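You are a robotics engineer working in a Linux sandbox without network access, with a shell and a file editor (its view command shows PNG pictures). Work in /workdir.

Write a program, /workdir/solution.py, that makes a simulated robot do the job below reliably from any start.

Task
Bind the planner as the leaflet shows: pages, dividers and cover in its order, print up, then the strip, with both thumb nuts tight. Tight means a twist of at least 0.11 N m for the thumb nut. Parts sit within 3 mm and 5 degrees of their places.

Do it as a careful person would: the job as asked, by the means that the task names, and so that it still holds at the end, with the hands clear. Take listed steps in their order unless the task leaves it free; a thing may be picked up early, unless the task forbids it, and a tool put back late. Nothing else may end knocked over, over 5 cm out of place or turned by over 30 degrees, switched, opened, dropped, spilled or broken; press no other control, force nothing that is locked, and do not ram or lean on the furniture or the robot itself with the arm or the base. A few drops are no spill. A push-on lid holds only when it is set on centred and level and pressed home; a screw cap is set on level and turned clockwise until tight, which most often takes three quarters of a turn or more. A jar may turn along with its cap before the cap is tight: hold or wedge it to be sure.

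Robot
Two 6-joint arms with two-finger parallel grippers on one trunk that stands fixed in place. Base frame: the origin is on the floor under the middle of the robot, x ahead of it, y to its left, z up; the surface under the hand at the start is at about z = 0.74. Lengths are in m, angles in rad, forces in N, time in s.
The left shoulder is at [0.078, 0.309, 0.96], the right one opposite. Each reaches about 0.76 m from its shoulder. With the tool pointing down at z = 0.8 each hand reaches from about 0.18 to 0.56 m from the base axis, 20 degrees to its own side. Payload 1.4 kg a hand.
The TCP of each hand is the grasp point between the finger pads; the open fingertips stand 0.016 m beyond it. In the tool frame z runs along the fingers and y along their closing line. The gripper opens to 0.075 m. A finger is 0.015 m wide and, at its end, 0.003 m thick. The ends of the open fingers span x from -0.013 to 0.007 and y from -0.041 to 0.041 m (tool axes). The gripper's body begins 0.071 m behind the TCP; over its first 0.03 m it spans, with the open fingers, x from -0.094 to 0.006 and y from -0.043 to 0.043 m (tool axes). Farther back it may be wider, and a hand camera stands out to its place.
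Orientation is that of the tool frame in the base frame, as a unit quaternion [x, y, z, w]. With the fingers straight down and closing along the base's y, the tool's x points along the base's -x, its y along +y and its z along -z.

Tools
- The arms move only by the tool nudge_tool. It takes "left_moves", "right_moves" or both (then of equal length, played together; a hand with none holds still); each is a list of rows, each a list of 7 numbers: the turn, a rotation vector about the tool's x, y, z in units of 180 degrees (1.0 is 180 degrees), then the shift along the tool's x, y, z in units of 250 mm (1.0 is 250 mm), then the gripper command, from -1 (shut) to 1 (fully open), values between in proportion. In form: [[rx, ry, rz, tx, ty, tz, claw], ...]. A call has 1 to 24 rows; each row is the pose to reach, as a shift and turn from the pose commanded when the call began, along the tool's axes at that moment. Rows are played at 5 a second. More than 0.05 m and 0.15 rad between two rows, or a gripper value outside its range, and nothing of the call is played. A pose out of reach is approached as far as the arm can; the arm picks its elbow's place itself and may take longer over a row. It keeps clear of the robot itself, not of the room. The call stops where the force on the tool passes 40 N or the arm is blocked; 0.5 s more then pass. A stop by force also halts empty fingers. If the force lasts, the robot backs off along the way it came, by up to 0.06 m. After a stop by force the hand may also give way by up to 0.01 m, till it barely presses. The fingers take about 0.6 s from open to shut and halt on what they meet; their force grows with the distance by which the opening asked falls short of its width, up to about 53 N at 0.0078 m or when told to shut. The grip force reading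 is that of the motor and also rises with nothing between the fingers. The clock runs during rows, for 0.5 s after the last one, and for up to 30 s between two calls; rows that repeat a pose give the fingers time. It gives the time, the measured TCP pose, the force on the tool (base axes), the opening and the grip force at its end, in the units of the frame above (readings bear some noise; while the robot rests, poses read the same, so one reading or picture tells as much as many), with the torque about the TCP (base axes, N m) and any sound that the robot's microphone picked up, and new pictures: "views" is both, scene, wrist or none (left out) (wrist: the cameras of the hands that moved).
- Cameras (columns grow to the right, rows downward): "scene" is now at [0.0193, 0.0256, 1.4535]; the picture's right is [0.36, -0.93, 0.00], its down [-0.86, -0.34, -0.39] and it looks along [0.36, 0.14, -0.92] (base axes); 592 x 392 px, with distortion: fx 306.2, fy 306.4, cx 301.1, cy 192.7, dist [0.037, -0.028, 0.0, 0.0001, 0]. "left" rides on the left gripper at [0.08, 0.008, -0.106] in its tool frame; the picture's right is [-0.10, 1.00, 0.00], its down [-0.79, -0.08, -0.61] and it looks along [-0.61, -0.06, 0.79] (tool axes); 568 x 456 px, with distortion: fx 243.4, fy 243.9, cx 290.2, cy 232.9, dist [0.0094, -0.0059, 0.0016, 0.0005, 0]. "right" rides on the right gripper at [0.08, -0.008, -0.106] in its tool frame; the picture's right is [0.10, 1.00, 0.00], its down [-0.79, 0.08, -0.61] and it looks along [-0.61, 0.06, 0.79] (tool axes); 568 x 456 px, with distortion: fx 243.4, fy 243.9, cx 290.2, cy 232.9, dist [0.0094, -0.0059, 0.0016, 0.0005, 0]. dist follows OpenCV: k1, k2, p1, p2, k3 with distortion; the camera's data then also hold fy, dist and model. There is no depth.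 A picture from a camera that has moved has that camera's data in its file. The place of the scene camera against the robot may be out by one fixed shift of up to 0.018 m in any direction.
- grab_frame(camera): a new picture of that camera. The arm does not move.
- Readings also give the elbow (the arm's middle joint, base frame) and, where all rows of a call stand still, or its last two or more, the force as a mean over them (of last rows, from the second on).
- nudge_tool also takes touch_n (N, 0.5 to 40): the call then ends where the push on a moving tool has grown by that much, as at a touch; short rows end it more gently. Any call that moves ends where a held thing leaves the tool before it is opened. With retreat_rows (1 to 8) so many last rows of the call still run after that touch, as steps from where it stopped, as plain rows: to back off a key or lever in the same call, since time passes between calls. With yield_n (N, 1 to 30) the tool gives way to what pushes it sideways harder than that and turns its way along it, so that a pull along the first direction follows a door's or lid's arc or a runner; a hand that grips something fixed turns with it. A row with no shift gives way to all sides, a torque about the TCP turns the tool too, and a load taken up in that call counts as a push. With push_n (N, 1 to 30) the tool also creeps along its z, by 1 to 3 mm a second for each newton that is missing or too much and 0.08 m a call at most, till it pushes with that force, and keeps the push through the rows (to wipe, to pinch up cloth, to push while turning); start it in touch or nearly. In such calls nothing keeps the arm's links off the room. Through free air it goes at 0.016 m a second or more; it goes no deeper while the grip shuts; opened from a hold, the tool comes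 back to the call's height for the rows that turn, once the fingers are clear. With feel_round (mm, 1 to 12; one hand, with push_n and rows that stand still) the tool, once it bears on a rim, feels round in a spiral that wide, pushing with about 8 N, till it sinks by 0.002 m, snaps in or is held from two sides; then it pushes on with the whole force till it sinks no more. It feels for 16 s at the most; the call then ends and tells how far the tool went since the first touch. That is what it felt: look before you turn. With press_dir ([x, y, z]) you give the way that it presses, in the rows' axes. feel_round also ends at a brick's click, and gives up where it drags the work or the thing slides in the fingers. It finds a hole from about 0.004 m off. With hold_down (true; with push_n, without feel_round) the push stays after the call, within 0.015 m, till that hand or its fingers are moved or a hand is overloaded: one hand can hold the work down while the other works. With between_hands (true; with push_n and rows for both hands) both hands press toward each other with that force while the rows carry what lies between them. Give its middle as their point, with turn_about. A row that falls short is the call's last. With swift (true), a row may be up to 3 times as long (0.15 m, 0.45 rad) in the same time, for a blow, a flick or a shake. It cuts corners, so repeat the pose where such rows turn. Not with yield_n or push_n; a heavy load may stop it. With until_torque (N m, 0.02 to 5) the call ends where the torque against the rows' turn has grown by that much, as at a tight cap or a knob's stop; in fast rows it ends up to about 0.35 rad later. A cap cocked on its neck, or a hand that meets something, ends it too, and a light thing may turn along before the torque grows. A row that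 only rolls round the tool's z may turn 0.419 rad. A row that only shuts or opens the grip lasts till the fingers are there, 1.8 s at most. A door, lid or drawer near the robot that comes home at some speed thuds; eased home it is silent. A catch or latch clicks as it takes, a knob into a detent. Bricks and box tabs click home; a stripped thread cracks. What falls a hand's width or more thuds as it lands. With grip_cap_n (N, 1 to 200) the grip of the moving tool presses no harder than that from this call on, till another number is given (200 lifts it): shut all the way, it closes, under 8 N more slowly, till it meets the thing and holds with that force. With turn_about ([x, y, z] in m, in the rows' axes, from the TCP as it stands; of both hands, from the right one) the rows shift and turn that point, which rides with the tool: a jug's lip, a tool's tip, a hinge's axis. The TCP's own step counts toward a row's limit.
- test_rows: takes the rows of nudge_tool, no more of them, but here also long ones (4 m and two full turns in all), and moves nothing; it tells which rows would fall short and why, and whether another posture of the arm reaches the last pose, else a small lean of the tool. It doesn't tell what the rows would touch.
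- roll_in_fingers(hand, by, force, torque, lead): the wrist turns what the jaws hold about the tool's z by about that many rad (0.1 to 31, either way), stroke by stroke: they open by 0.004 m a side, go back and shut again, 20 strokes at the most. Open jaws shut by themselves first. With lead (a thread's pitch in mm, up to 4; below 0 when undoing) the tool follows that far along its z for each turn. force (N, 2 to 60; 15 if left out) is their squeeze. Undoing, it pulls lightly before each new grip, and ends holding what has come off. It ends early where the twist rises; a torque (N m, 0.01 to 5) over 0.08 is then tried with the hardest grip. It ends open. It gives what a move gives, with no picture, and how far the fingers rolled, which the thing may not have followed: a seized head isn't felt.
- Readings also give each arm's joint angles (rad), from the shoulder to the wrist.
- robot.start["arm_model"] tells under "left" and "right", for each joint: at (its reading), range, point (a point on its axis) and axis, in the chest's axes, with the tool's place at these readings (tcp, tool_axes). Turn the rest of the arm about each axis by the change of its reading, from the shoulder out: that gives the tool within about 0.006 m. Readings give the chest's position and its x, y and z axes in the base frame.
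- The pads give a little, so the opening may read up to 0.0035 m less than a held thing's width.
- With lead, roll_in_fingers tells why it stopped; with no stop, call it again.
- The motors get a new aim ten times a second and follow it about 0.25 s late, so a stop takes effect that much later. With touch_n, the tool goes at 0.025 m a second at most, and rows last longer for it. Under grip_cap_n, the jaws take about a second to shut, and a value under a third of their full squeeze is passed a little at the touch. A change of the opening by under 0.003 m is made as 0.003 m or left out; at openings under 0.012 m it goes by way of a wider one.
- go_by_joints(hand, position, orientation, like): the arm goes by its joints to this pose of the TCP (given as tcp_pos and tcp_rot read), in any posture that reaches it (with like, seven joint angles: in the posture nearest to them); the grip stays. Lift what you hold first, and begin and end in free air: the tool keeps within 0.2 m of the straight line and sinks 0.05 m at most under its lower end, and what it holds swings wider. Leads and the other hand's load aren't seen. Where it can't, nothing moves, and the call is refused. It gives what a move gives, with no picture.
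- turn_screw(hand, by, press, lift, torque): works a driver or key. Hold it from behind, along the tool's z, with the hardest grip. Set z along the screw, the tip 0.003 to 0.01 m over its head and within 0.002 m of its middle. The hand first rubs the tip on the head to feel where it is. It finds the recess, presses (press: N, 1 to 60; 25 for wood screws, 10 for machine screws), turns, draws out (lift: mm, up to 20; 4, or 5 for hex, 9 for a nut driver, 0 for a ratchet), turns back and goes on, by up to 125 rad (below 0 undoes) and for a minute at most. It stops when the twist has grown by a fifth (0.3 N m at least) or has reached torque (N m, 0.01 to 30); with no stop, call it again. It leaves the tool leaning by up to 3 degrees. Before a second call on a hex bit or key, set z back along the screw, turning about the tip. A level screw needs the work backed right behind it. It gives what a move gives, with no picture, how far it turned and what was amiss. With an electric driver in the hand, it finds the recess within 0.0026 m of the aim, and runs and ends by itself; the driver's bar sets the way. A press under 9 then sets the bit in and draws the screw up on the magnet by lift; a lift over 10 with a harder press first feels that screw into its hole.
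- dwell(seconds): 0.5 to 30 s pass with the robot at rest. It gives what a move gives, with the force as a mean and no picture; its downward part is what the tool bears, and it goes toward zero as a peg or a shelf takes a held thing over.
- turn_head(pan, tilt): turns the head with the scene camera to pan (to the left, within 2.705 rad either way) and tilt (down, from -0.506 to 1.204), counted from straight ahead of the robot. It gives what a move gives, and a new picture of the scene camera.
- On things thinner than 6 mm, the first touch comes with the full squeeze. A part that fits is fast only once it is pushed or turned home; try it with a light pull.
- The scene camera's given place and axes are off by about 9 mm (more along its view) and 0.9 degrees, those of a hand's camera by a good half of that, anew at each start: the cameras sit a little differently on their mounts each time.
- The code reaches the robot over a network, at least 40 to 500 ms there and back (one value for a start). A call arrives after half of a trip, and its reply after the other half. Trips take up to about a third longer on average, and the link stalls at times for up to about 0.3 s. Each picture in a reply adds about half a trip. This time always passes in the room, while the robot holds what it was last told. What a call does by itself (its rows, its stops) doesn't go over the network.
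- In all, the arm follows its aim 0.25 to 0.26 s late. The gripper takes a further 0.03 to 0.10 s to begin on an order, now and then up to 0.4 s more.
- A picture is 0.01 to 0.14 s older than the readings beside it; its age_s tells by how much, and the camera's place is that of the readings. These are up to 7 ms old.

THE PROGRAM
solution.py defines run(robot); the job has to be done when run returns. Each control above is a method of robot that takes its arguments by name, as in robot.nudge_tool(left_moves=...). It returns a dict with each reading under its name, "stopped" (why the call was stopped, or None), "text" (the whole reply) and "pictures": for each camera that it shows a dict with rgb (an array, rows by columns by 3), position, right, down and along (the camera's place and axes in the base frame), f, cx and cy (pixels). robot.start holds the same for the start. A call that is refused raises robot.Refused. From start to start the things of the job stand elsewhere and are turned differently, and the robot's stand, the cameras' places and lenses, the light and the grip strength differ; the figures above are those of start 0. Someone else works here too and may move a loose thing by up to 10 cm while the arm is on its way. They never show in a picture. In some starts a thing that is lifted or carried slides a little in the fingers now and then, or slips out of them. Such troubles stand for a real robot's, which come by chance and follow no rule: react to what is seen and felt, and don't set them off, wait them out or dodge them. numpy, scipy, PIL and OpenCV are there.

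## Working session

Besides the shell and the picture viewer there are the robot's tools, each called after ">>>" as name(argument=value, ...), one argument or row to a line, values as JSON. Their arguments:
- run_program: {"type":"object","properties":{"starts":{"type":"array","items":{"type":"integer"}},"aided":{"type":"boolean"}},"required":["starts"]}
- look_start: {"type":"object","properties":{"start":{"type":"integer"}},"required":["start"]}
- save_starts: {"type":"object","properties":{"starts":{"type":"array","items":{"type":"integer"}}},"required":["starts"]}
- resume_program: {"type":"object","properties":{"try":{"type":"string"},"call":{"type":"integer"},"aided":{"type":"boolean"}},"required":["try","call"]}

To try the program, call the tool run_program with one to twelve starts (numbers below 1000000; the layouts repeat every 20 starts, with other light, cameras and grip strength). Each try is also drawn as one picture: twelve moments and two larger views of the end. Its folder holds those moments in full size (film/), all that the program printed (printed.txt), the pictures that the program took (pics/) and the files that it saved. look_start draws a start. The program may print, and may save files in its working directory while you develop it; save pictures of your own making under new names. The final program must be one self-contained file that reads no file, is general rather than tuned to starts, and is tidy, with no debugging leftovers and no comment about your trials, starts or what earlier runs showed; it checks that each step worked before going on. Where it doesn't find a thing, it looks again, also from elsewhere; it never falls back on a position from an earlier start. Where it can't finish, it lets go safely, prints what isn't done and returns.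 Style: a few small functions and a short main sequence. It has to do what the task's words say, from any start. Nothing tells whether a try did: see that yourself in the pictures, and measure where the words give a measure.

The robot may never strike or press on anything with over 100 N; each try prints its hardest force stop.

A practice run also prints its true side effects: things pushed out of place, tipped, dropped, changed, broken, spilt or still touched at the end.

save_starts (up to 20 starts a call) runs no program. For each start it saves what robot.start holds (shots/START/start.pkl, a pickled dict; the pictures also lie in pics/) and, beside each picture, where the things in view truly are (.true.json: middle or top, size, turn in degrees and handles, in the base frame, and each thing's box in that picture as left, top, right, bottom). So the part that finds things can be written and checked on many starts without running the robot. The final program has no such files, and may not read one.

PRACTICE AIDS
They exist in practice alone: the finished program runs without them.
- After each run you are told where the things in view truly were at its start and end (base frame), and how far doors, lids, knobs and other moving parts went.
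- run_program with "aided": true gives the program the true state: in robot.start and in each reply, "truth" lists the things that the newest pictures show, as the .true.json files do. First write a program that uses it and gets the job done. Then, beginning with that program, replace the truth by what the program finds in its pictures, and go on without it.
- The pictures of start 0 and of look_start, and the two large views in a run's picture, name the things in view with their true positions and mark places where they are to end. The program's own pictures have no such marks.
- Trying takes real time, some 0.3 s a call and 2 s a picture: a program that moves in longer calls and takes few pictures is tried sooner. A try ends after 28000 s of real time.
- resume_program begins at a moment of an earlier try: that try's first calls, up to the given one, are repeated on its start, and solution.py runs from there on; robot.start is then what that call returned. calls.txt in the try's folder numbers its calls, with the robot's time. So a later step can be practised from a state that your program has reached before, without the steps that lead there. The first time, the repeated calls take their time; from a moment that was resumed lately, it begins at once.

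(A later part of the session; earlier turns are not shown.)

```bash
cd /workdir; cat src/30_arm.py src/40_find.py
```

```text
# ---------------------------------------------------------------- arms

TIP = frame((0, 0, 0.016))
WRIST = np.array((-0.04, 0, -0.073))
TIP_MARKS = np.array([(0.0053, y, -0.0007) for y in (-0.0398, 0.0398)])
LEADS = np.array([(-7, -25, -17, -12, -12.5, -9), (7, 20, 13, 9.5, 12.5, 9)]) / 1000
PLAY = np.array([0.003, 0.0015, 0.0003, 0.0008, 0.0014, 0.001])
ENOUGH, AMPLE = 0.04, 0.25


def pointing(yaw, pitch=0.0, roll=0.0):
    """A hand that points down, its camera behind it as seen along the yaw, leaning forward by the pitch."""
    return frame(axes=turn((0, 0, yaw)) @ turn((roll, 0, 0)) @ turn((0, np.pi - pitch, 0)))


class Arm:
    """One arm: what its readings truly mean, and moves that allow for the friction and play in its joints."""

    def __init__(self, robot, side):
        start = robot.start
        self.robot, self.side = robot, side
        self.chain = Chain(start["arm_model"][side], np.array(start["chest position"]))
        self.offsets, self.heading, self.slack, self.joints = np.zeros((4, 6))
        self.trim = np.zeros_like(LEADS)
        self.base, self.white, self.claw, self.load, self.grasp = np.eye(4), None, OPEN, None, None
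        self.stopped, self.caution = "", 0.0
        self.read(start)
        self.eye = self.mount = inverse(self.hand_at(self.joints)) @ camera_pose(start["pictures"][side])
        self.rest()

    def read(self, reply):
        axes = Rotation.from_quat(reply[self.side + "_tcp_rot"]).as_matrix()
        self.note_joints(self.chain.backward(frame(reply[self.side + "_tcp_pos"], axes)))
        self.reply, self.opening = reply, reply[self.side + "_opening"]

    def note_joints(self, joints):
        self.slack = np.clip(self.slack + joints - self.joints, -PLAY, PLAY)
        self.joints = joints

    def hand_at(self, joints):
        return self.base @ self.chain.forward(joints + self.offsets) @ TIP

    def joints_for(self, hand):
        return self.chain.backward(inverse(self.base) @ hand @ inverse(TIP)) - self.offsets

    @property
    def hand(self):
        return self.hand_at(self.joints - self.slack)

    @property
    def carried(self):
        return self.hand @ inverse(self.grasp)

    def polar(self, point):
        """Bearing and distance of a point from the arm's first axis."""
        x, y = point[:2] - self.chain.points[0, :2]
        return np.arctan2(y, x), np.hypot(x, y)

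    def spot(self, bearing, distance, z):
        return np.r_[self.chain.points[0, :2] + distance * np.array([np.cos(bearing), np.sin(bearing)]), z]

    def room(self, hand):
        """How far (rad) the pose is from the joints' stops and from bringing the hand or its camera to the body."""
        joints = self.joints_for(hand)
        room = self.chain.room(joints)
        if room < 0 or hand[0, 3] > 0.36:
            return room
        tip = self.chain.forward(joints) @ TIP
        camera, wrist = (tip @ self.mount)[:3, 3], apply(tip, WRIST)
        gaps = [max(abs(camera) - (0.195, 0.46, 0.868)), self.polar(camera)[1] - 0.08,
                max(abs(wrist) - (0.238, 0.488, 0.895)), self.polar(tip[:3, 3])[1] - 0.175]
        return min(room, 10 * (min(gaps) - self.caution))

    def ease(self, hand):
        """The room at the pose and on the way up from it; more than ample counts as ample."""
        room = min(self.room(hand), AMPLE)
        return room if room < 0 else min(room, self.room(raised(hand, max(0.01, CLEAR - hand[2, 3]))))

    def placing(self, part, pose, grasp):
        """The hand's pose that puts the part there with that grasp; a round part is turned to suit the arm."""
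        if part.round:
            pose = flat(*pose[:3, 3], self.polar(pose[:3, 3])[0] / 2 - yaw_of(grasp @ pointing(0)))
        return pose @ grasp

    def rest(self):
        """Makes the present pose the aim, after a call that has left the aim unknown."""
        tool = self.chain.forward(self.joints)
        like = self.reply[self.side + "_joint angles"]
        try:
            self.read(self.robot.go_by_joints(hand=self.side, position=tool[:3, 3].tolist(), like=like,
                                              orientation=Rotation.from_matrix(tool[:3, :3]).as_quat().tolist()))
        except self.robot.Refused:
            pass
        self.aim, self.heading = tool, np.zeros(6)

    def play(self, aims, passing=None, **options):
        """Sends the aims to the arm, with rows in between where they lie far apart. Tells whether all were reached."""
        rows = []
        for a, b in zip([self.aim] + aims, aims):
            step = numbers_of(inverse(a) @ b)
            count = int(max(np.linalg.norm(step[:3]) / 0.048, np.linalg.norm(step[3:]) / 0.145)) + 1
            rows += [between(a, b, (k + 1) / count) for k in range(count)]
        for first in range(0, len(rows), 24):
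            steps = [numbers_of(inverse(self.aim) @ row) for row in rows[first:first + 24]]
            moves = [[*map(float, s[3:] / np.pi), *map(float, s[:3] / 0.25), 2 * self.claw / OPEN - 1] for s in steps]
            reply = self.robot.nudge_tool(**{self.side + "_moves": moves}, **options)
            if passing is not None and first + 24 >= len(rows):
                for joints in passing:
                    self.note_joints(joints)
            self.read(reply)
            self.aim, self.stopped = rows[first + len(steps) - 1], reply["stopped"] or ""
            self.caution = min(self.caution + 0.004 * ("robot's body" in reply["text"]), 0.016)
            if reply["stopped"] or "out of reach" in reply["text"]:
                self.rest()
                return False
        return True

    def aim_for(self, motors, heading):
        """The aim that brings the joints there: ahead of each by what its friction holds back on that heading."""
        load = np.clip(self.polar(self.chain.forward(motors)[:3, 3])[1] / 0.4, 0.6, 1.15)
        down, up = LEADS * (1, load, 1, 1, 1, 1) + self.trim
        return self.chain.forward(motors + (up + down + heading * (up - down)) / 2)

    def follow(self, path, hold=4, learn=0.5, **options):
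        """Moves through the joint angles and learns from how closely the joints arrive."""
        aims, motors, slack = [], [self.joints], self.slack
        for joints in path:
            slack = np.where(abs(joints + slack - motors[-1]) > 3e-4, np.sign(joints + slack - motors[-1]) * PLAY, slack)
            motors.append(joints + slack)
            change = motors[-1] - motors[-2]
            self.heading = np.where(abs(change) > 3e-4, np.sign(change), self.heading)
            if not aims:
                aims.append(self.aim_for(motors[0], 0.8 * self.heading))
            aims.append(self.aim_for(motors[-1], self.heading))
        done = self.play(aims + aims[-1:] * hold, passing=motors[:-2] if len(motors) > 5 else None, **options)
        if done and hold > 2:
            lesson = learn * np.clip(motors[-1] - self.joints, -0.008, 0.008)
            self.trim = np.clip(self.trim + lesson * [self.heading < 0, self.heading > 0], -0.015, 0.015)
        return done

    def line(self, start, target, step):
        """Joint angles on the way round the arm's foot to the target, closer together toward the end."""
        ends = []
        for hand in (start, target):
            (bearing, distance), yaw = self.polar(hand[:3, 3]), yaw_of(hand @ pointing(0))
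            lean = turn_of(flat(0, 0, 0, -yaw) @ hand @ pointing(0))
            ends.append(np.r_[bearing, distance, hand[2, 3], bearing + wrap(yaw - bearing), lean])
        change = ends[1] - ends[0]
        span = max(np.linalg.norm(change[:3] * (ends[0][1], 1, 1)) / step, np.linalg.norm(change[3:]) / 0.11, 1e-6)
        left = [k for k in [*np.arange(int(span) + 1, 0, -1) - 0.2, 0.4, 0.2, 0.08] if k < span - 0.05]
        ways = [ends[1] - change * k / span for k in left + [0]]
        return [self.joints_for(frame(self.spot(*w[:3]), turn((0, 0, w[3])) @ turn(w[4:])) @ pointing(0)) for w in ways]

    def move(self, *targets, step=0.03, **options):
        """Moves the hand through the targets."""
        legs = zip((self.hand,) + targets, targets)
        return self.follow([joints for start, target in legs for joints in self.line(start, target, step)], **options)

    def travel(self, target, **options):
        """Goes up clear of the posts, across and down to the target."""
        here = self.hand
        over = [raised(hand, CLEAR - hand[2, 3]) for hand in (here, target) if hand[2, 3] < CLEAR]
        near = apart(here, target) < 0.025 and np.linalg.norm(turn_of(inverse(here) @ target)) < 0.2
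        return self.move(*([] if near else over), target, **options)

    def home_in(self, target):
        """Comes down on the target with every joint in motion, which ends most closely where it is meant to."""
        joints = self.joints_for(target)
        back = self.joints_for(raised(target, 0.015)) - joints
        back = np.where(back < -1e-4, -1, 1) * np.maximum(abs(back), 0.018)
        self.move(self.hand_at(joints + back), hold=1)
        return self.follow([joints + share * back for share in (0.7, 0.45, 0.25, 0.1, 0)])

    def park(self):
        bearing = 0.7 if self.side == "left" else -0.7
        target = frame(self.spot(bearing, 0.28, 0.95)) @ pointing(bearing)
        if np.linalg.norm((self.hand - target)[:3, 3]) > 0.03:
            self.travel(target, hold=1, step=0.04)

    def relax(self):
        """Takes the lead off the joints, so that they do not creep on."""
        self.heading = np.zeros(6)
        self.play([self.aim_for(self.joints, self.heading)])

    def grip(self, opening, **options):
        self.claw = opening
        self.play([self.aim] * 3, **options)

    def look(self):
        """A new picture of the hand's camera, with the hand itself masked."""
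        shot = self.robot.grab_frame(camera=self.side)["pictures"][self.side]
        picture = Picture(shot, self.hand @ self.eye, self.white)
        for corners in (finger_corners(1, self.opening), finger_corners(-1, self.opening), PALM):
            picture.hide(apply(self.hand, corners))
        return picture

    def view(self, point, height, yaw=0.0, pitch=0.1, roll=0.0):
        """A pose in reach from which the camera, that high over the point, sees it clear of the fingers; or None."""
        for share, more in itertools.product((1, 0.5, 0), (0, 0.12, -0.12, 0.25, -0.25, 0.4, 0.55)):
            axes = pointing(self.polar(point)[0] + share * yaw, min(pitch + more, 0.7), roll)[:3, :3]
            ray = axes @ (-0.25, 0, 1)
            hand = frame(point + ray * height / ray[2] - axes @ self.eye[:3, 3], axes)
            hand[2, 3] = max(hand[2, 3], CLEAR)
            if self.room(hand) > 0.08:
                return hand
        return None


def fit_arm(arm, views, tips, lens, height):
    """Fits the joints' offsets and the camera's place so that all views agree on one level part at that height."""
    def use(x):
        arm.offsets, arm.eye, arm.base = np.r_[0, x[:5]], arm.mount @ step_of(x[5:11]), frame((0, 0, x[11]))

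    def misses(x):
        use(x)
        lens.pose, spot = arm.eye, inverse(flat(x[12], x[13], height, x[14]))
        errors = [numbers_of(spot @ arm.hand_at(joints) @ arm.eye @ seen) for joints, seen in views]
        errors = np.ravel(errors / spreads(0.0007, 0.0007, 0.006, 0.0025))
        errors = np.r_[errors, [] if tips is None else (lens.project(TIP_MARKS) - tips).ravel() / 0.4]
        return np.r_[np.arcsinh(errors / 2) * 2, x[:12] / np.repeat([0.04, 0.006, 0.01, 0.003], [5, 3, 3, 1])]

    last = arm.hand_at(views[-1][0]) @ arm.eye @ views[-1][1]
    use(least_squares(misses, np.r_[np.zeros(12), last[:2, 3], yaw_of(last)], x_scale=0.01).x)
    drift = np.mean([(arm.hand_at(joints) - arm.chain.forward(joints) @ TIP)[:2, 3] for joints, _ in views], 0)
    arm.base[:2, 3] = -drift


VIEWS = [(0.21, 0, 0.15, 0), (0.24, 0.6, 0.0, 0.15), (0.17, 1.1, 0.35, -0.2), (0.19, 0.4, 0.5, 0.25),
         (0.17, 0, -0.1, -0.25), (0.25, -0.3, 0.45, -0.1), (0.18, -1.1, 0.1, 0.25), (0.21, -0.7, 0.4, -0.25),
         (0.16, -0.2, 0.25, 0.1), (0.19, 0.3, 0.1, -0.1)]


def calibrate(arm, part):
    """Looks at one resting part from many sides to learn where the hand and its camera truly are."""
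    views, brightest, height = [], 0, part.pose[2, 3]
    for above, yaw, pitch, roll in VIEWS:
        middle = part.pose[:3, 3]
        hand = arm.view(middle, above, yaw, pitch, roll)
        if hand is None or not arm.move(hand):
            continue
        picture = arm.look()
        brightest = np.maximum(brightest, picture.rgb.max(2))
        _, rough = find_shapes(picture, part, middle[:2], 0.12, height)[0]
        pose, share = fit_part(picture, part, same_way_round(rough, part.pose), spreads(0.01, 0.01, 0.06, 0.1))
        note('cal', share=share, pose=pose)
        if share > 0.8:
            views.append((arm.joints - arm.slack, inverse(picture.pose) @ pose))
            fit_arm(arm, views, None, picture, height)
            part.pose = levelled(arm.hand @ arm.eye @ views[-1][1], height)
    if len(views) < 4:
        return False
    picture.pose = arm.eye
    tips = np.array([find_tip(brightest, near) for near in picture.project(TIP_MARKS)])
    fit_arm(arm, views, tips, picture, height)
    note('calibrated', side=arm.side, views=len(views), offsets=arm.offsets, base=arm.base, eye=arm.eye)
    return True


# ---------------------------------------------------------------- finding things

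LOOKOUTS = {"left": [(0.29, 0.5), (0.49, 0.5), (0.49, 0.22), (0.29, 0.22)],
            "right": [(0.29, -0.22), (0.49, -0.22), (0.49, 0.02), (0.29, 0.02)]}


class Bench:
    """The two arms and what is known about the things on the table."""

    def __init__(self, robot):
        self.arms = [Arm(robot, side) for side in LOOKOUTS]
        colours = ("green", "yellow", "pink")
        self.blocks = [Part(colour + " pages", "pale " + colour, 0.008) for colour in colours]
        self.dividers = [Part(colour + " divider", colour, 0.002) for colour in colours]
        self.sheets = [*itertools.chain(*zip(self.blocks, self.dividers)), Part("front cover", "purple", 0.002, printed=True),
                       Part("strip", "wood", 0.005, width=0.018, hole_y=0.0)]
        self.nuts = [Part("thumb nut", "brass", NUT_HEIGHT, 0.02, 0.02, NUT_RADIUS, 0.0, post)
                     for post in (-HOLE_X, HOLE_X)]
        self.bound = [Part("back cover", "purple", 0.0025, on_posts=True)]
        self.trays, self.vacant = [], []

    def loose(self):
        return [part for part in self.sheets + self.nuts if not part.on_posts]

    def top(self):
        """The topmost sheet on the posts; its pose stands for the whole planner."""
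        return self.bound[-1]

    def planner(self):
        """The planner with all that is on it, as a block that reaches up to the posts' tips."""
        top = self.top()
        PLANNER.pose = levelled(top.pose @ frame((0, top.hole_y - HOLE_Y, 0)), POST_TOP + 0.008)
        return PLANNER

    def level(self, part):
        """The height at which the part's top face is looked for."""
        if part in self.bound:
            return TABLE + sum(under.thick for under in self.bound[:self.bound.index(part) + 1])
        return part.pose[2, 3] if part.on_posts else part.thick + (TABLE + 0.002 if part.round else RAILS)

    def use(self, arm):
        for other in self.arms:
            if other is not arm:
                other.park()
        return arm


def matches(picture, part, middle, radius, z, count=1):
    """Where the part may lie within the radius, best first, as (quality, pose)."""
    found = []
    for score, pose in find_shapes(picture, part, middle[:2], radius, z, count):
        if score < 0.33:
            break
        if part.round:
            pose, share = fit_nut(picture, part, pose, (6, 3))
            found.append((share * (score - 0.1), pose))
            continue
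        pose, share = fit_part(picture, part, pose, spreads(0.01, 0.008, 0.03, 0.05), reaches=(10, 5, 3))
        if share < 0.5 or part.tint == "purple" and shows_print(picture, part, pose) != part.printed:
            continue
        if part.on_posts and part.name != "back cover":
            found.append((min(1.0, 1.4 * share) * score, same_way_round(pose, part.pose)))
            continue
        marks, pose = max(((hole_marks(picture, part, p), p) for p in (pose, pose @ HALF_TURN)), key=lambda m: m[0])
        found.append((share * score * np.clip(0.5 + 4 * marks, 0.5, 1), pose))
    return sorted([match for match in found if match[0] > 0.3], key=lambda match: -match[0])


def survey(bench, shift=0.0):
    """Pictures of the whole table, taken by both hands from above."""
    pictures = []
    for arm in bench.arms:
        for x, y in LOOKOUTS[bench.use(arm).side]:
            hand = arm.view(np.array((x + shift, y + shift, TABLE)), 0.31, 8 * shift, 0.1 + 0.15 * (x > 0.4))
            if hand is not None:
                arm.travel(hand, step=0.04)
                pictures.append(arm.look())
    return pictures


def hints(bench, pictures, part):
    """The distinct places where the pictures seem to show the part, best first."""
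    found, places = [], []
    for picture in pictures:
        ray = picture.pose[:3, :3] @ (0, -0.3, 1)
        middle = picture.pose[:3, 3] + ray * (TABLE - picture.pose[2, 3]) / ray[2]
        found += matches(picture, part, middle, 0.26, bench.level(part), 2 + part.round)
    for _, pose in sorted(found, key=lambda match: -match[0]):
        if all(apart(pose, place) > 0.03 for place in places):
            places.append(pose)
    note('hints', name=part.name, found=found)
    return places


def inspect(bench, part, hint, arm=None):
    """Takes a close look at the place. Tells whether the part is there or nearby, and notes its pose."""
    arm = bench.use(arm or min(bench.arms, key=lambda a: a.polar(hint[:3, 3])[1]))
    for _ in range(2):
        hand = arm.view(hint[:3, 3], 0.19)
        if hand is None:
            return False
        arm.travel(hand)
        picture = arm.look()
        if part.width < 0.03 and not part.on_posts:
            picture.hide(box(bench.planner().pose, PLANNER))
        found = [pose for quality, pose in matches(picture, part, hint[:3, 3], 0.12, bench.level(part), 2) if quality > 0.4]
        note('inspect', name=part.name, side=arm.side, hint=hint, found=found)
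        if not found:
            return False
        part.pose = min(found, key=lambda pose: apart(pose, hint))
        if apart(part.pose, hint) < 0.03:
            break
        hint = part.pose
    return True


def locate(bench, part, arm=None):
    """Looks for the part where it was, then all over the table, then from other sides."""
    if part.pose is not None and inspect(bench, part, part.pose, arm):
        return
    for shift in (0.0, 0.05, -0.05):
        if any(inspect(bench, part, hint) for hint in hints(bench, survey(bench, shift), part)[:4]):
            return
    raise Missing(f"the {part.name} was not found")


def calibrate_on(bench, arm, parts):
    """Calibrates the arm on whichever of the parts it sees best."""
    for bearing in (0.4, 0.0, 0.8, -0.4):
        middle = bench.use(arm).spot(bearing, 0.35, TABLE)
        arm.travel(arm.view(middle, 0.33), step=0.04)
        picture = arm.look()
        picture.white = picture.find_white()
        found = [(quality - 2 * abs(arm.polar(pose[:3, 3])[1] - 0.36), part, pose) for part in parts
                 for quality, pose in matches(picture, part, middle, 0.25, bench.level(part)) if quality > 0.45]
        if found:
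            _, part, pose = max(found, key=lambda match: match[0])
            part.pose, arm.white = levelled(pose, bench.level(part)), picture.white
            if calibrate(arm, part):
                return
    raise Missing(f"the {arm.side} hand's camera could not be calibrated")


def take_stock(bench):
    """Calibrates both arms and finds the parts and their trays."""
    for arm, parts in zip(bench.arms, (bench.blocks, bench.dividers)):
        calibrate_on(bench, arm, parts)
    pictures = survey(bench)
    for part in bench.bound + bench.sheets:
        part.pose = next(iter(hints(bench, pictures, part)), None)
    for nut, pose in zip(bench.nuts, hints(bench, pictures, bench.nuts[0])):
        nut.pose = pose
    for part in bench.bound + bench.sheets + bench.nuts:
        if part.pose is None:
            locate(bench, part)
    for parts in (bench.blocks, bench.dividers):
        x, y, yaw = np.median([(*part.pose[:2, 3], yaw_of(part.pose)) for part in parts], 0)
        bench.trays.append(Part("tray", "grey", 0.012, 0.3, 0.28, pose=flat(x, y, RAILS, yaw) @ frame((0.056, 0, 0))))
```

```bash
cd /workdir; cat src/50_plan.py src/60_handle.py
```

```text
# ---------------------------------------------------------------- planning

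def grasps(part, threading):
    """Ways to hold the part, as (awkwardness, hand's pose in the part's frame with the fingertips at its top face)."""
    if part.round:
        return [(0.1 * abs(pitch), flat(0, 0, 0.006 * np.sin(abs(pitch)), yaw) @ pointing(0, pitch))
                for yaw in np.radians(range(0, 360, 15)) for pitch in ([0] if threading else [0, -0.15, 0.2, 0.4, 0.55])]
    ways = list(itertools.product((0.022, 0.0, -0.022), (0.26, 0.14, 0.4, 0.0), [0]))
    if not threading:
        leans = [s * lean for lean in (0.05, 0.09, 0.12, 0.15, 0.21, 0.27) if lean * part.width < 0.009 for s in (1, -1)]
        ways += itertools.product([0.025], (0.14, 0.26, 0.4, 0.52, 0.65), [0] + leans)
    return [(0.15 * abs(pitch - 0.26) + abs(nearer - 0.022) + 0.3 * abs(lean) + (80 * lean * part.width) ** 2,
             flat(0, 0, 0, flip) @ frame((-nearer, 0, 0.006 * np.sin(pitch))) @ pointing(0, pitch, lean))
            for nearer, pitch, lean in ways for flip in (0, np.pi)]


def grasp_depth(bench, part):
    """How far below the part's top face the fingertips go, unless the table stops them."""
    if part.on_posts:
        return bench.level(part) - TABLE + 0.003
    return part.thick + (0.001 if 0.004 < part.thick < 0.01 else 0.004)


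def obstacles(bench, part):
    return [other for other in bench.loose() if other is not part] + ([] if part.on_posts else [bench.planner()])


def crowding(bench, part, hand):
    """A demerit for open fingers that would come down on a tray's rim or on something beside a nut."""
    if not part.round:
        return 0
    tips = [(x, s * y, 0) for x in np.linspace(-0.014, 0.006, 5) for y in (0.015, 0.019, 0.023) for s in (1, -1)]
    points = apply(hand, tips)
    gaps = [abs(beyond(tray, tray.pose, points) + 0.003) - 0.003 for tray in bench.trays]
    gaps += [beyond(other, other.pose, points) for other in obstacles(bench, part)]
    return 30 * np.clip(0.008 - np.min(gaps, 0), 0, 0.012).mean()


def holds(bench, part, pose, threading):
    """The arms and grasps that can take the part from that pose, as (ease, awkwardness, arm, grasp)."""
    low = raised(pose, -grasp_depth(bench, part))
    options = [(arm.ease(low @ grasp), cost, arm, grasp) for cost, grasp in grasps(part, threading) for arm in bench.arms]
    options = [(ease, cost + crowding(bench, part, low @ grasp), arm, grasp)
               for ease, cost, arm, grasp in options if ease > ENOUGH]
    return sorted(options, key=lambda option: option[1] - option[0])


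def best_hold(part, options, goal):
    """Of the holds, the best (merit, arm, grasp) that also reaches the goal; without one, the arm is None."""
    best = (-np.inf, None, None)
    for ease, cost, arm, grasp in options:
        if ease - cost > best[0]:
            ease = min(ease, arm.ease(arm.placing(part, goal, grasp)))
            if ease > ENOUGH and ease - cost > best[0]:
                best = (ease - cost, arm, grasp)
    return best


def over_posts(bench, part, planner=None):
    """The part's pose with its holes on the posts and its underside at their tips."""
    top = bench.top()
    return (top.pose if planner is None else planner) @ frame(
        (part.post, top.hole_y - part.hole_y, POST_TOP - bench.level(top) + part.thick))


def clearance(bench, part, pose, trays=True):
    """How far the part at that pose would be from everything else."""
    points = apply(pose, rim(part)[0][::4])
    return min(beyond(other, other.pose, points).min() for other in bench.trays * trays + obstacles(bench, part))


def table_spots(bench, part, yaws):
    """Free poses for the part on the cloth between the trays, each with a demerit for being cramped."""
    middle = (bench.trays[0].pose[:3, 3] + bench.trays[1].pose[:3, 3]) / 2
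    poses = [flat(middle[0] + x, middle[1] + y, part.pose[2, 3], yaw) for x in np.arange(-0.09, 0.1, 0.03)
             for y in np.arange(-0.12, 0.13, 0.03) for yaw in ([0] if part.round else yaws)]
    spots = [(clearance(bench, part, pose), pose) for pose in poses]
    return [(4 * max(0, 0.04 - free), pose) for free, pose in spots if free > 0.015]


def work_pose(bench):
    """Where the planner should lie so that the arms can bring as much as possible straight to its posts."""
    top = bench.top()
    options = {part: holds(bench, part, part.pose, True) for part in bench.loose() if not part.round}
    options = {part: ways for part, ways in options.items() if ways}

    def merit(demerit, pose):
        sheets = [max(best_hold(part, ways, over_posts(bench, part, pose))[0], -0.1) for part, ways in options.items()]
        posts = [max(min(arm.room(frame(post) @ pointing(arm.polar(post)[0] + roll)) for roll in (-0.7, 0.7))
                     for arm in bench.arms) for post in apply(levelled(pose, POST_TOP), holes(top)) - (0.015, 0, 0)]
        return np.mean(sheets or 0) + 0.3 * min(sheets or [0]) + min(min(posts), 0.15) - demerit

    here = (2 * max(0, 0.02 - clearance(bench, top, top.pose)) - (0.04 if top is bench.bound[0] else 0.25), top.pose)
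    return max([here] + table_spots(bench, top, np.radians(range(0, 360, 15))), key=lambda spot: merit(*spot))[1]


def stopover(bench, part, goal, threading):
    """A free pose on the way, to which one hold brings the part and from which another reaches the goal."""
    if part.round:
        spots = [(0.12, levelled(pose, TRAY + part.thick)) for pose in bench.vacant[:6]]
    else:
        spots = [(0, levelled(pose, RAILS + part.thick) @ flip) for pose in bench.vacant * (not part.on_posts)
                 for flip in (np.eye(4), HALF_TURN)]
    spots = [(demerit, pose) for demerit, pose in spots if clearance(bench, part, pose, trays=False) > 0.012]
    spots += [(0.1 + demerit, levelled(pose, part.pose[2, 3] if part.on_posts else TABLE + part.thick))
              for demerit, pose in table_spots(bench, part, np.radians(range(0, 360, 30)))]
    first = holds(bench, part, part.pose, False)
    second = [hold for hold in holds(bench, part, goal, threading) if best_hold(part, [hold], goal)[1] is not None]
    best = (-np.inf, None)
    for demerit, pose in sorted(spots, key=lambda spot: spot[0]):
        if (merit := best_hold(part, first, pose)[0] - demerit) + AMPLE > best[0]:
            best = max(best, (merit + best_hold(part, second, pose)[0], pose), key=lambda spot: spot[0])
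    if best[1] is None:
        raise Missing(f"the {part.name} is out of reach")
    return best[1]


# ---------------------------------------------------------------- handling

def sight(picture, part, radius=0.0):
    """Measures the resting part afresh."""
    pose = part.pose
    if radius:
        _, found = find_shapes(picture, part, pose[:2, 3], radius, pose[2, 3])[0]
        pose = same_way_round(found, pose) @ inverse(levelled(pose)) @ pose
    pose, share = fit_part(picture, part, pose, spreads(0.01, 0.004, 0.01, 0.05), reaches=(12, 6, 3))
    note('sight', name=part.name, share=share, pose=pose, was=part.pose)
    if share < 0.55:
        raise Trouble(f"could not make out the {part.name}")
    part.pose = pose if tilt_of(pose) > 0.05 else flat(*pose[:3, 3], yaw_of(part.pose if part.round else pose))


def holds_load(arm):
    return arm.load is not None and abs(arm.opening - arm.load.width) < 0.0045


def check_hold(arm):
    if not holds_load(arm):
        raise Trouble(f"lost hold of the {arm.load.name}")


def reach_around(bench, arm, part, grasp):
    """Lowers the open fingers on both sides of the part till they are deep enough or stand on the table."""
    depth, push = grasp_depth(bench, part), 0.0
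    for _ in range(5):
        arm.move(raised(part.pose @ grasp, -depth - push), step=0.008, learn=0)
        if part.round:
            part.pose = raised(part.pose, arm.hand[2, 3] - (part.pose @ grasp)[2, 3] + part.thick + 0.002)
        sight(arm.look(), part)
        miss = apply(inverse(part.pose), arm.hand[:3, 3]) - grasp[:3, 3]
        note('grasp', name=part.name, miss=miss, depth=depth)
        if abs(miss[:2]).max() > (0.003 if part.round else 0.004):
            arm.move(raised(part.pose @ grasp, 0.008))
            push = 0.0
        elif -miss[2] > depth - 0.002:
            return arm.relax() if -miss[2] > depth - 0.0005 else None
        elif push and -miss[2] > 0.7 * part.thick - 0.001:
            return None
        else:
            push += min(depth + miss[2], 0.004)
    raise Trouble(f"could not get the fingers round the {part.name}")


def pick_up(bench, arm, part, grasp):
    """Takes hold of the part, looking again at each stage of the way down."""
    bench.use(arm).claw = min(OPEN, part.width + (0.011 if part.round else 0.02))
    for height, radius in ((0.045, 0.03), (0.008, 0)):
        if arm.room(raised(part.pose @ grasp, height)) < 0 or not arm.travel(raised(part.pose @ grasp, height)):
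            raise Trouble(f"could not reach the {part.name}")
        sight(arm.look(), part, radius)
    reach_around(bench, arm, part, grasp)
    held = inverse(arm.hand) @ part.pose
    held[1, 3] = 0
    arm.grip(0.0, grip_cap_n=FULL_GRIP if part.round else 10)
    note('gripped', name=part.name, opening=arm.opening)
    arm.load, arm.grasp = part, inverse(held)
    check_hold(arm)


def holding(arm, pose):
    """The hand's pose that brings its load to that pose."""
    return arm.placing(arm.load, pose, arm.grasp)


def carry(arm, pose):
    reached = arm.travel(holding(arm, pose), step=0.025)
    check_hold(arm)
    if not reached:
        raise Trouble(f"was stopped while carrying the {arm.load.name}")


def measure_load(arm):
    """Measures how the part sits in the hand. Gives the picture, with the part masked."""
    part, picture = arm.load, arm.look()
    check_hold(arm)
    pose, share = fit_part(picture, part, arm.carried, spreads(0.004, 0.004, 0.08, 0.04), reaches=(16, 10, 6, 3))
    note('load', name=part.name, share=share, slip=numbers_of(inverse(arm.carried) @ pose))
    if share < 0.55:
        raise Trouble(f"could not make out the {part.name} in the hand")
    arm.grasp = inverse(pose) @ arm.hand
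    picture.hide(box(pose, part), 2)
    return picture


def rise(arm):
    arm.move(raised(arm.hand, max(0.01, CLEAR + 0.005 - arm.hand[2, 3])), step=0.012)


def let_go(arm):
    """Opens the hand a little and draws it straight up."""
    arm.grip(min(OPEN, arm.opening + 0.013))
    arm.load = None
    rise(arm)


def set_down(arm, pose):
    """Lays the held part down at that pose."""
    carry(arm, raised(pose, 0.012))
    arm.move(holding(arm, raised(pose, -0.003)), step=0.005, learn=0)
    arm.load.pose = pose
    let_go(arm)


def shift(bench, part, goal):
    """Moves the part to the goal with one hold."""
    _, arm, grasp = best_hold(part, holds(bench, part, part.pose, False), goal)
    if arm is None:
        raise Trouble(f"found no way to move the {part.name}")
    pick_up(bench, arm, part, grasp)
    set_down(arm, goal)
    locate(bench, part, arm)


def hold_for(bench, part, goal, threading):
    """The arm and grasp that take the part to the goal, after laying it down elsewhere first if need be."""
    for _ in range(3):
        _, arm, grasp = best_hold(part, holds(bench, part, part.pose, threading), goal)
        if arm is not None:
            return arm, grasp
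        shift(bench, part, stopover(bench, part, goal, threading))
    raise Trouble(f"found no way to reach the {part.name}")


def settle_planner(bench):
    """Moves the planner to where both arms can work on it, unless it lies well."""
    top = bench.top()
    locate(bench, top)
    goal = work_pose(bench)
    note('work', pose=goal, was=top.pose)
    if goal is not top.pose and top.name != "strip":
        hold_for(bench, top, goal, False)
        shift(bench, top, goal)


# ---------------------------------------------------------------- binding

def measure_planner(bench, arm, part, grasp):
    """Measures the planner with the empty hand, from where it is going to hold the part over the posts."""
    def hover(height):
        return arm.placing(part, raised(over_posts(bench, part), height - part.thick), grasp)

    bench.use(arm).claw = OPEN
    arm.travel(hover(0.04))
    try:
        sight(arm.look(), bench.top(), 0.03)
    except Trouble:
        settle_planner(bench)
        raise
    arm.home_in(hover(0.001))
    sight(arm.look(), bench.top())


def misses_posts(bench, arm, planner):
    """From one picture: how far each hole's lower mouth is from its post's tip, in the planner's axes."""
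    picture, top, part = measure_load(arm), bench.top(), arm.load
    pose, share = fit_part(picture, top, planner, spreads(0.0007, 0.0003, 0.001, 0.002), reaches=(4,))
    note('planner', share=share, moved=numbers_of(inverse(planner) @ pose))
    top.pose = levelled(pose) if share > 0.5 else planner
    misses = apply(inverse(over_posts(bench, part)) @ arm.carried, holes(part)) - holes(part)
    note('misses', misses=misses)
    return misses


def line_up(bench, arm, planner):
    """Brings the held part's holes just over the posts."""
    carry(arm, raised(over_posts(bench, arm.load, planner), 0.018))
    misses_posts(bench, arm, planner)
    for tries in range(7):
        arm.home_in(holding(arm, raised(over_posts(bench, arm.load), 0.002)))
        if np.linalg.norm(misses_posts(bench, arm, planner)[:, :2], axis=1).max() < 0.0007 + 0.0002 * tries:
            return


def thread(bench, arm):
    """Slides the held sheet down the posts and lets go of it just over the others."""
    part, planner = arm.load, bench.top().pose
    for _ in range(3):
        line_up(bench, arm, planner)
        arm.move(raised(arm.hand, -0.009), step=0.005, learn=0)
        if misses_posts(bench, arm, planner)[:, 2].max() < -0.003:
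            break
        arm.move(raised(arm.hand, 0.018), step=0.008, hold=1)
    else:
        raise Trouble(f"could not get the {part.name} on the posts")
    seat = raised(over_posts(bench, part), bench.level(bench.top()) - POST_TOP)
    arm.move(holding(arm, raised(seat, max(-arm.grasp[2, 3] - part.thick + 0.001, 0.002))), step=0.006, learn=0)
    if misses_posts(bench, arm, planner)[:, 2].max() > -0.004:
        raise Trouble(f"could not slide the {part.name} down the posts")
    if part.pose[2, 3] - part.thick > RAILS - 0.006:
        bench.vacant.append(part.pose)
    part.pose = seat
    let_go(arm)


def check_seat(arm, part):
    """Sees that the sheet lies flat where it was let go."""
    for _ in range(3):
        pose, share = fit_part(arm.look(), part, part.pose, spreads(0.005, 0.004, 0.03, 0.05))
        miss = numbers_of(inverse(part.pose) @ pose)
        note('seat', name=part.name, share=share, miss=miss)
        if share > 0.55 and (abs(miss) < spreads(0.012, 0.004, 0.05, 0.15)).all():
            part.pose = levelled(pose)
            return
        arm.move(raised(arm.hand, 0.02))
    raise Trouble(f"could not seat the {part.name}")


def fetch(bench, part):
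    """Finds the part and takes it in a way that suits the posts. Gives the arm."""
    locate(bench, part)
    if part.round or beyond(PLANNER, bench.planner().pose, apply(part.pose, rim(part)[0])).min() < 0:
        shift(bench, part, stopover(bench, part, over_posts(bench, part), True))
    arm, grasp = hold_for(bench, part, over_posts(bench, part), True)
    measure_planner(bench, arm, part, grasp)
    pick_up(bench, arm, part, grasp)
    return arm


def bind(bench, part):
    """Puts one sheet on the posts."""
    arm = fetch(bench, part)
    thread(bench, arm)
    check_seat(arm, part)
    part.on_posts = True
    bench.bound.append(part)
```

```bash
cd /workdir; cat src/70_nuts.py src/80_main.py; cat t45.py t46.py
```

```text
# ---------------------------------------------------------------- nuts

SINK, PITCH, GRIP_DEPTH = 0.0027, 0.0008, 0.011
FREE_RUN = 2 * np.pi * (POST_TOP - SINK - TABLE - 0.040) / PITCH
RUN_DOWN, NIP_UP = dict(push_n=14, until_torque=0.1), dict(push_n=26, until_torque=0.24)


def place_on_post(bench, nut):
    """Notes where the nut sits on its post after the turns that it has had."""
    nut.pose = raised(over_posts(bench, nut), -SINK - PITCH * min(nut.turned, FREE_RUN) / (2 * np.pi))


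def stroke_for(bench, arm, spot, firm):
    """The hand's poses along the longest clockwise stroke in reach; in a firm one the fingertips stay over the strip."""
    def fits(hand):
        return arm.ease(hand) > ENOUGH and (not firm or abs(np.sin(yaw_of(hand) - yaw_of(bench.top().pose))) > 0.5)

    hands = [frame(spot) @ pointing(arm.polar(spot)[0] + roll) for roll in np.arange(1.7, -1.71, -0.1)]
    return max((list(run) for fit, run in itertools.groupby(hands, fits) if fit), key=len, default=[])


def twist(arm, nut, angle, effort, drag=(0, 0, 0)):
    """Turns the held nut on, pressing the planner to the table so that it stays. Tells whether the nut resisted."""
    arm.play([arm.aim] * 5, push_n=effort["push_n"])
    start = arm.hand
    if arm.move(frame(drag) @ start @ flat(0, 0, 0, angle), hold=0, **effort):
        note('twisted', torque=arm.reply[arm.side + '_torque'][2], force=arm.reply[arm.side + '_finger_force'])
        arm.rest()
    nut.turned += (yaw_of(start) - yaw_of(arm.hand) + 1) % (2 * np.pi) - 1
    note('twist', angle=angle, turned=nut.turned, sunk=1e3 * (start - arm.hand)[2, 3], stopped=arm.stopped[:60])
    return "torque" in arm.stopped


def comes_off(bench, arm):
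    """Pulls lightly at the held nut. Tells whether the planner stays behind."""
    def see():
        picture = arm.look()
        picture.hide(box(arm.carried, arm.load), 2)
        pose, share = fit_part(picture, strip, strip.pose, spreads(0.004, 0.006, 0.05, 0.05))
        return picture, apply(pose, (arm.load.post, 0, 0)), levelled(pose, strip.pose[2, 3]), share

    strip, start = bench.top(), arm.hand
    before, post, _, _ = see()
    arm.move(raised(start, 0.016), step=0.005, learn=0)
    after, post_now, pose, share = see()
    stayed, hung = (np.linalg.norm(after.project(post_now) - picture.project(post)) for picture in (after, before))
    note('pull', share=share, stayed=stayed, hung=hung)
    if share > 0.5 and stayed < hung:
        strip.pose = pose
        return True
    arm.move(start, step=0.005, learn=0)
    return False


def set_on(bench, arm):
    """Starts the held nut on its post's thread, makes sure that it has caught, and lets go."""
    nut = arm.load
    for _ in range(3):
        line_up(bench, arm, bench.top().pose)
        arm.move(raised(arm.hand, -0.006), step=0.004, learn=0)
        free = [wrap(yaw_of(arm.hand) - yaw_of(hand)) for hand in stroke_for(bench, arm, arm.hand[:3, 3], False)]
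        nut.turned = 0.0
        twist(arm, nut, min(1.0, max(free + [0])), RUN_DOWN)
        if not comes_off(bench, arm):
            nut.on_posts = True
            place_on_post(bench, nut)
            return let_go(arm)
    raise Trouble("could not start the thumb nut on its post")


def sight_nut(bench, arm, nut):
    """Measures the nut on its post, and with it the planner."""
    picture, strip = arm.look(), bench.top()
    sight(picture, nut, 0.025)
    strip.pose = flat(*nut.pose[:2, 3], strip.pose[2, 3], yaw_of(strip.pose)) @ frame((-nut.post, 0, 0))
    picture.hide(box(nut.pose, nut))
    pose, share = fit_part(picture, strip, strip.pose, spreads(0.01, 0.001, 0.002, 0.2))
    note('strip', share=share, pose=pose)
    if share > 0.45:
        strip.pose = levelled(pose)


def stroke(bench, arm, nut, firm, home):
    """Takes the nut afresh for one stroke, and steers the creeping planner back home. Tells whether it resisted."""
    def plan():
        hands = stroke_for(bench, arm, raised(nut.pose, -GRIP_DEPTH)[:3, 3], firm)
        if len(hands) < 6:
            raise Trouble("had no room to turn the thumb nut")
        return hands[0], 0.1 * (len(hands) - 1)

    bench.use(arm).claw = 0.045
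    arm.travel(raised(plan()[0], 0.02))
    sight_nut(bench, arm, nut)
    start, angle = plan()
    for tries in range(5):
        arm.home_in(frame(raised(nut.pose, -GRIP_DEPTH)[:3, 3], start[:3, :3]))
        sight(arm.look(), nut)
        miss = apply(inverse(arm.hand), nut.pose[:3, 3]) + (0, 0, GRIP_DEPTH)
        note('around', miss=miss)
        if abs(miss).max() < 0.0022 + 0.0006 * tries:
            break
    else:
        raise Trouble("could not get the fingers round the thumb nut")
    arm.grip(0.0, grip_cap_n=FULL_GRIP)
    if abs(arm.opening - nut.width) > 0.003:
        raise Trouble("missed the thumb nut")
    drag = np.clip(0.4 * (home - nut.pose)[:3, 3] * (1, 1, 0), -0.004, 0.004)
    resisted = twist(arm, nut, angle, NIP_UP if firm else RUN_DOWN, drag)
    let_go(arm)
    return resisted


def find_on_post(bench, nut):
    """Finds the planner again, and sees whether the nut still sits on its post."""
    locate(bench, bench.top())
    place_on_post(bench, nut)
    expected = nut.pose
    nut.on_posts = inspect(bench, nut, expected) and apart(nut.pose, expected) < 0.02


def screw(bench, arm, nut, firm, limit):
    """Gives the nut strokes till it has turned that far or has resisted two in a row. Tells whether it has."""
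    stops, home = 0, nut.pose
    while stops < 2 and nut.turned < limit:
        stops = (stops + 1) * stroke(bench, arm, nut, firm, home)
    return stops == 2


def fasten(bench, nut):
    """Puts the nut on unless it is, runs it down and nips it up."""
    if nut.on_posts:
        find_on_post(bench, nut)
    if not nut.on_posts:
        set_on(bench, fetch(bench, nut))
    note('state', bench=bench)
    arm = max(bench.arms, key=lambda a: sum(len(stroke_for(bench, a, nut.pose[:3, 3], firm)) for firm in (False, True)))
    screw(bench, arm, nut, False, FREE_RUN - 3)
    note('state', bench=bench)
    nut.tight = screw(bench, arm, nut, True, FREE_RUN + 16)
    if not nut.tight:
        raise Missing("a thumb nut does not get tight")


# ---------------------------------------------------------------- the job

def recover(bench):
    """After a mishap: lays back what is still held and lifts the open hands."""
    for arm in bench.arms:
        if holds_load(arm):
            rise(arm)
            try:
                set_down(arm, arm.load.pose)
            except Trouble as trouble:
                print(trouble)
        if arm.load is not None:
            arm.load.pose = levelled(arm.carried, arm.load.pose[2, 3])
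        if arm.load is not None or arm.hand[2, 3] < CLEAR:
            let_go(arm)
        arm.claw = OPEN


def insist(bench, step, *parts):
    """Does the step, and starts it afresh if something goes wrong."""
    for _ in range(6):
        try:
            return step(bench, *parts)
        except Trouble as trouble:
            print(f"Trying again: {trouble}.")
            note('trouble', name=str(trouble))
            recover(bench)
    raise Missing("a step failed again and again")


def run(robot):
    bench = Bench(robot)
    try:
        take_stock(bench)
        insist(bench, settle_planner)
        for part in bench.sheets:
            note('state', bench=bench)
            insist(bench, bind, part)
        for nut in bench.nuts + bench.nuts[:1]:
            note('state', bench=bench)
            insist(bench, fasten, nut)
        print("The planner is bound and both thumb nuts are tight.")
    except Missing as missing:
        recover(bench)
        undone = [part.name for part in bench.sheets if not part.on_posts] + [n.name for n in bench.nuts if not n.tight]
        print(f"Gave up because {missing}. Not done: {', '.join(undone) or 'the last check'}.")
    note('state', bench=bench)
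    for arm in bench.arms:
        arm.park()
from np_ import *
def find_post(picture, strip, near):
    """Where the post stands in the strip's hole, from the dark spot that is its flat tip."""
    points = grid(near, 0.008, 0.0002, 0.0075)
    light = np.log(sample(picture.rgb, picture.project(apply(strip.pose, points))).sum(2) + 20)
    light = np.minimum(light, np.median(light))
    spot = cv2.GaussianBlur(light, (0, 0), 12) - cv2.GaussianBlur(light, (0, 0), 4)
    spot *= np.exp(-(np.linalg.norm(points[..., :2] - near, axis=2) / 0.0035) ** 6)
    k=np.unravel_index(spot.argmax(), spot.shape)
    return points[k][:2]-near, spot[k], apply(strip.pose,points[k]+0.0012*circle(12))
if __name__=='__main__':
  ims=[]; off=None
  for d in D:
    s=get(d,'sight','strip')
    if s and s['share']>.55 and d[3]['hand'][2,3]<.80:
        q=mk(d); STRIP.pose=levelled(s['pose'])
        posts=apply(STRIP.pose,holes(STRIP)); j=np.argmin(np.linalg.norm(posts[:,:2]-q.hand[:2,3],axis=1))
        off,sc,pts=find_post(q,STRIP,holes(STRIP)[j,:2])
        view=apply(inverse(STRIP.pose),q.pose[:3,3])[:2]-holes(STRIP)[j,:2]; view/=np.linalg.norm(view)
        print('\n'+q.tag,j,'off',off*1e3,'%.2f'%sc,'z %.1f'%(STRIP.pose[2,3]*1e3-740),'toward cam %.1f'%(off@view*1e3),end=' ')
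        u=q.project(posts[j]+(0,0,.003)).round(); im=overlay(q,[],10,box=(u[0]-15,u[1]-15,u[0]+15,u[1]+15))
        for w in q.project(pts): cv2.circle(im,tuple(np.int32((w+.5-u+15)*10)),2,(255,255,0),-1)
        ims.append(im)
    if get(d,'misses'): m=get(d,'misses')['misses'][0]
    p=get(d,'pull')
    if p:
        c=m[:2]-off
        print('|','+' if not(p['share']>.5 and p['stayed']<p['hung']) else 'x','%.1f %.1f'%(c@view*1e3,np.cross(view,c)*1e3),end=' ')
  mont(ims,6,'v/b.png',1)
from np_ import *
import sys,collections
def nut_edges(picture, pose):
    """Points on the edges of the nut that the camera sees, and the outward direction at each."""
    camera = apply(inverse(pose), picture.pose[:3, 3])
    ring = circle(40) @ turn((0, 0, np.arctan2(camera[1], camera[0]))).T
    edges = [(NUT_RADIUS - CHAMFER, 0, ring), (NUT_RADIUS, CHAMFER, ring[(ring + (0, 0, 0.8)) @ camera > 0]),
             (NUT_RADIUS, NUT_HEIGHT, ring[np.r_[-9:10]])]
    edges += [(NUT_RADIUS, depth, ring[[10, 30]]) for depth in np.linspace(0.003, 0.012, 6)]
    return np.vstack([r * ways - (0, 0, depth) for r, depth, ways in edges]), np.vstack([ways for *_, ways in edges])
def fit_nut2(picture, nut, expected, height, reaches):
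    spread = spreads(0.01, height, 0.001, 0.001)
    rough = fit_colour(picture, nut, expected, spread, reaches, nut.thick - CHAMFER)
    points, normals = nut_edges(picture, rough)
    ray = (rough - picture.pose)[:3, 3]
    fits = []
    for pose in [expected] + [frame(CHAMFER * way + k * height * ray / ray[2]) @ rough for way,k in [(w,0) for w in circle(6)]+[(np.zeros(3),k) for k in (0,1,-1)]]:
        for reach in (1.5, 1.2):
            pixels, out, strength = find_edges(picture, picture.rgb, pose, points, normals, reach)
            pose, miss = settle(picture, pose, expected, spread, points, pixels, out, 1.0 * (strength > 4), 0.5)
        fits.append((np.sqrt(strength) * (strength > 4) * (abs(miss) < 0.8), pose))
    agreement, pose = max(fits, key=lambda fit: fit[0].sum())
    seen = sample(picture.free, picture.project(apply(pose, points))).sum()
    brass = sample(picture.likeness(nut.tint), picture.project(apply(pose, points * (0.5, 0.5, 0)))).mean()
    return pose, min(1.0, 1.5 * brass, 1.2 * np.count_nonzero(agreement) / max(seen, 40)), rough
if __name__=='__main__':
  R=collections.defaultdict(list); ims=[]
  for d in D:
    s=get(d,'sight','thumb nut')
    if not s or not d[5]: continue
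    t=min([t for t in d[5] if 'nut' in t['name']],key=lambda t:np.hypot(*(s['was'][:2,3]-t['centre'][:2])),default=None)
    if t is None or t['centre'][2]>.77: continue
    q=mk(d); z=t['foot_top_z'][0]; z=.744 if z>.742 else .74
    exp=levelled(s['was'],.7555); 
    _,exp=find_shapes(q,NUT,exp[:2,3],.03,.7555)[0]
    p,sh,rough=fit_nut2(q,NUT,exp,.004,(12,6,3))
    g=get(d,'grasp')
    print(q.tag,'old %.2f new %.2f'%(s['share'],sh),'dz %.1f rough %.1f'%((p[2,3]-z-.0135)*1e3,(rough[2,3]-z-.0135)*1e3),'h %.1f'%((q.hand[2,3]-z)*1e3),'tilt %.2f'%tilt_of(q.hand),'inhand %.1f'%((p-q.hand)[2,3]*1e3) if g else '')
```

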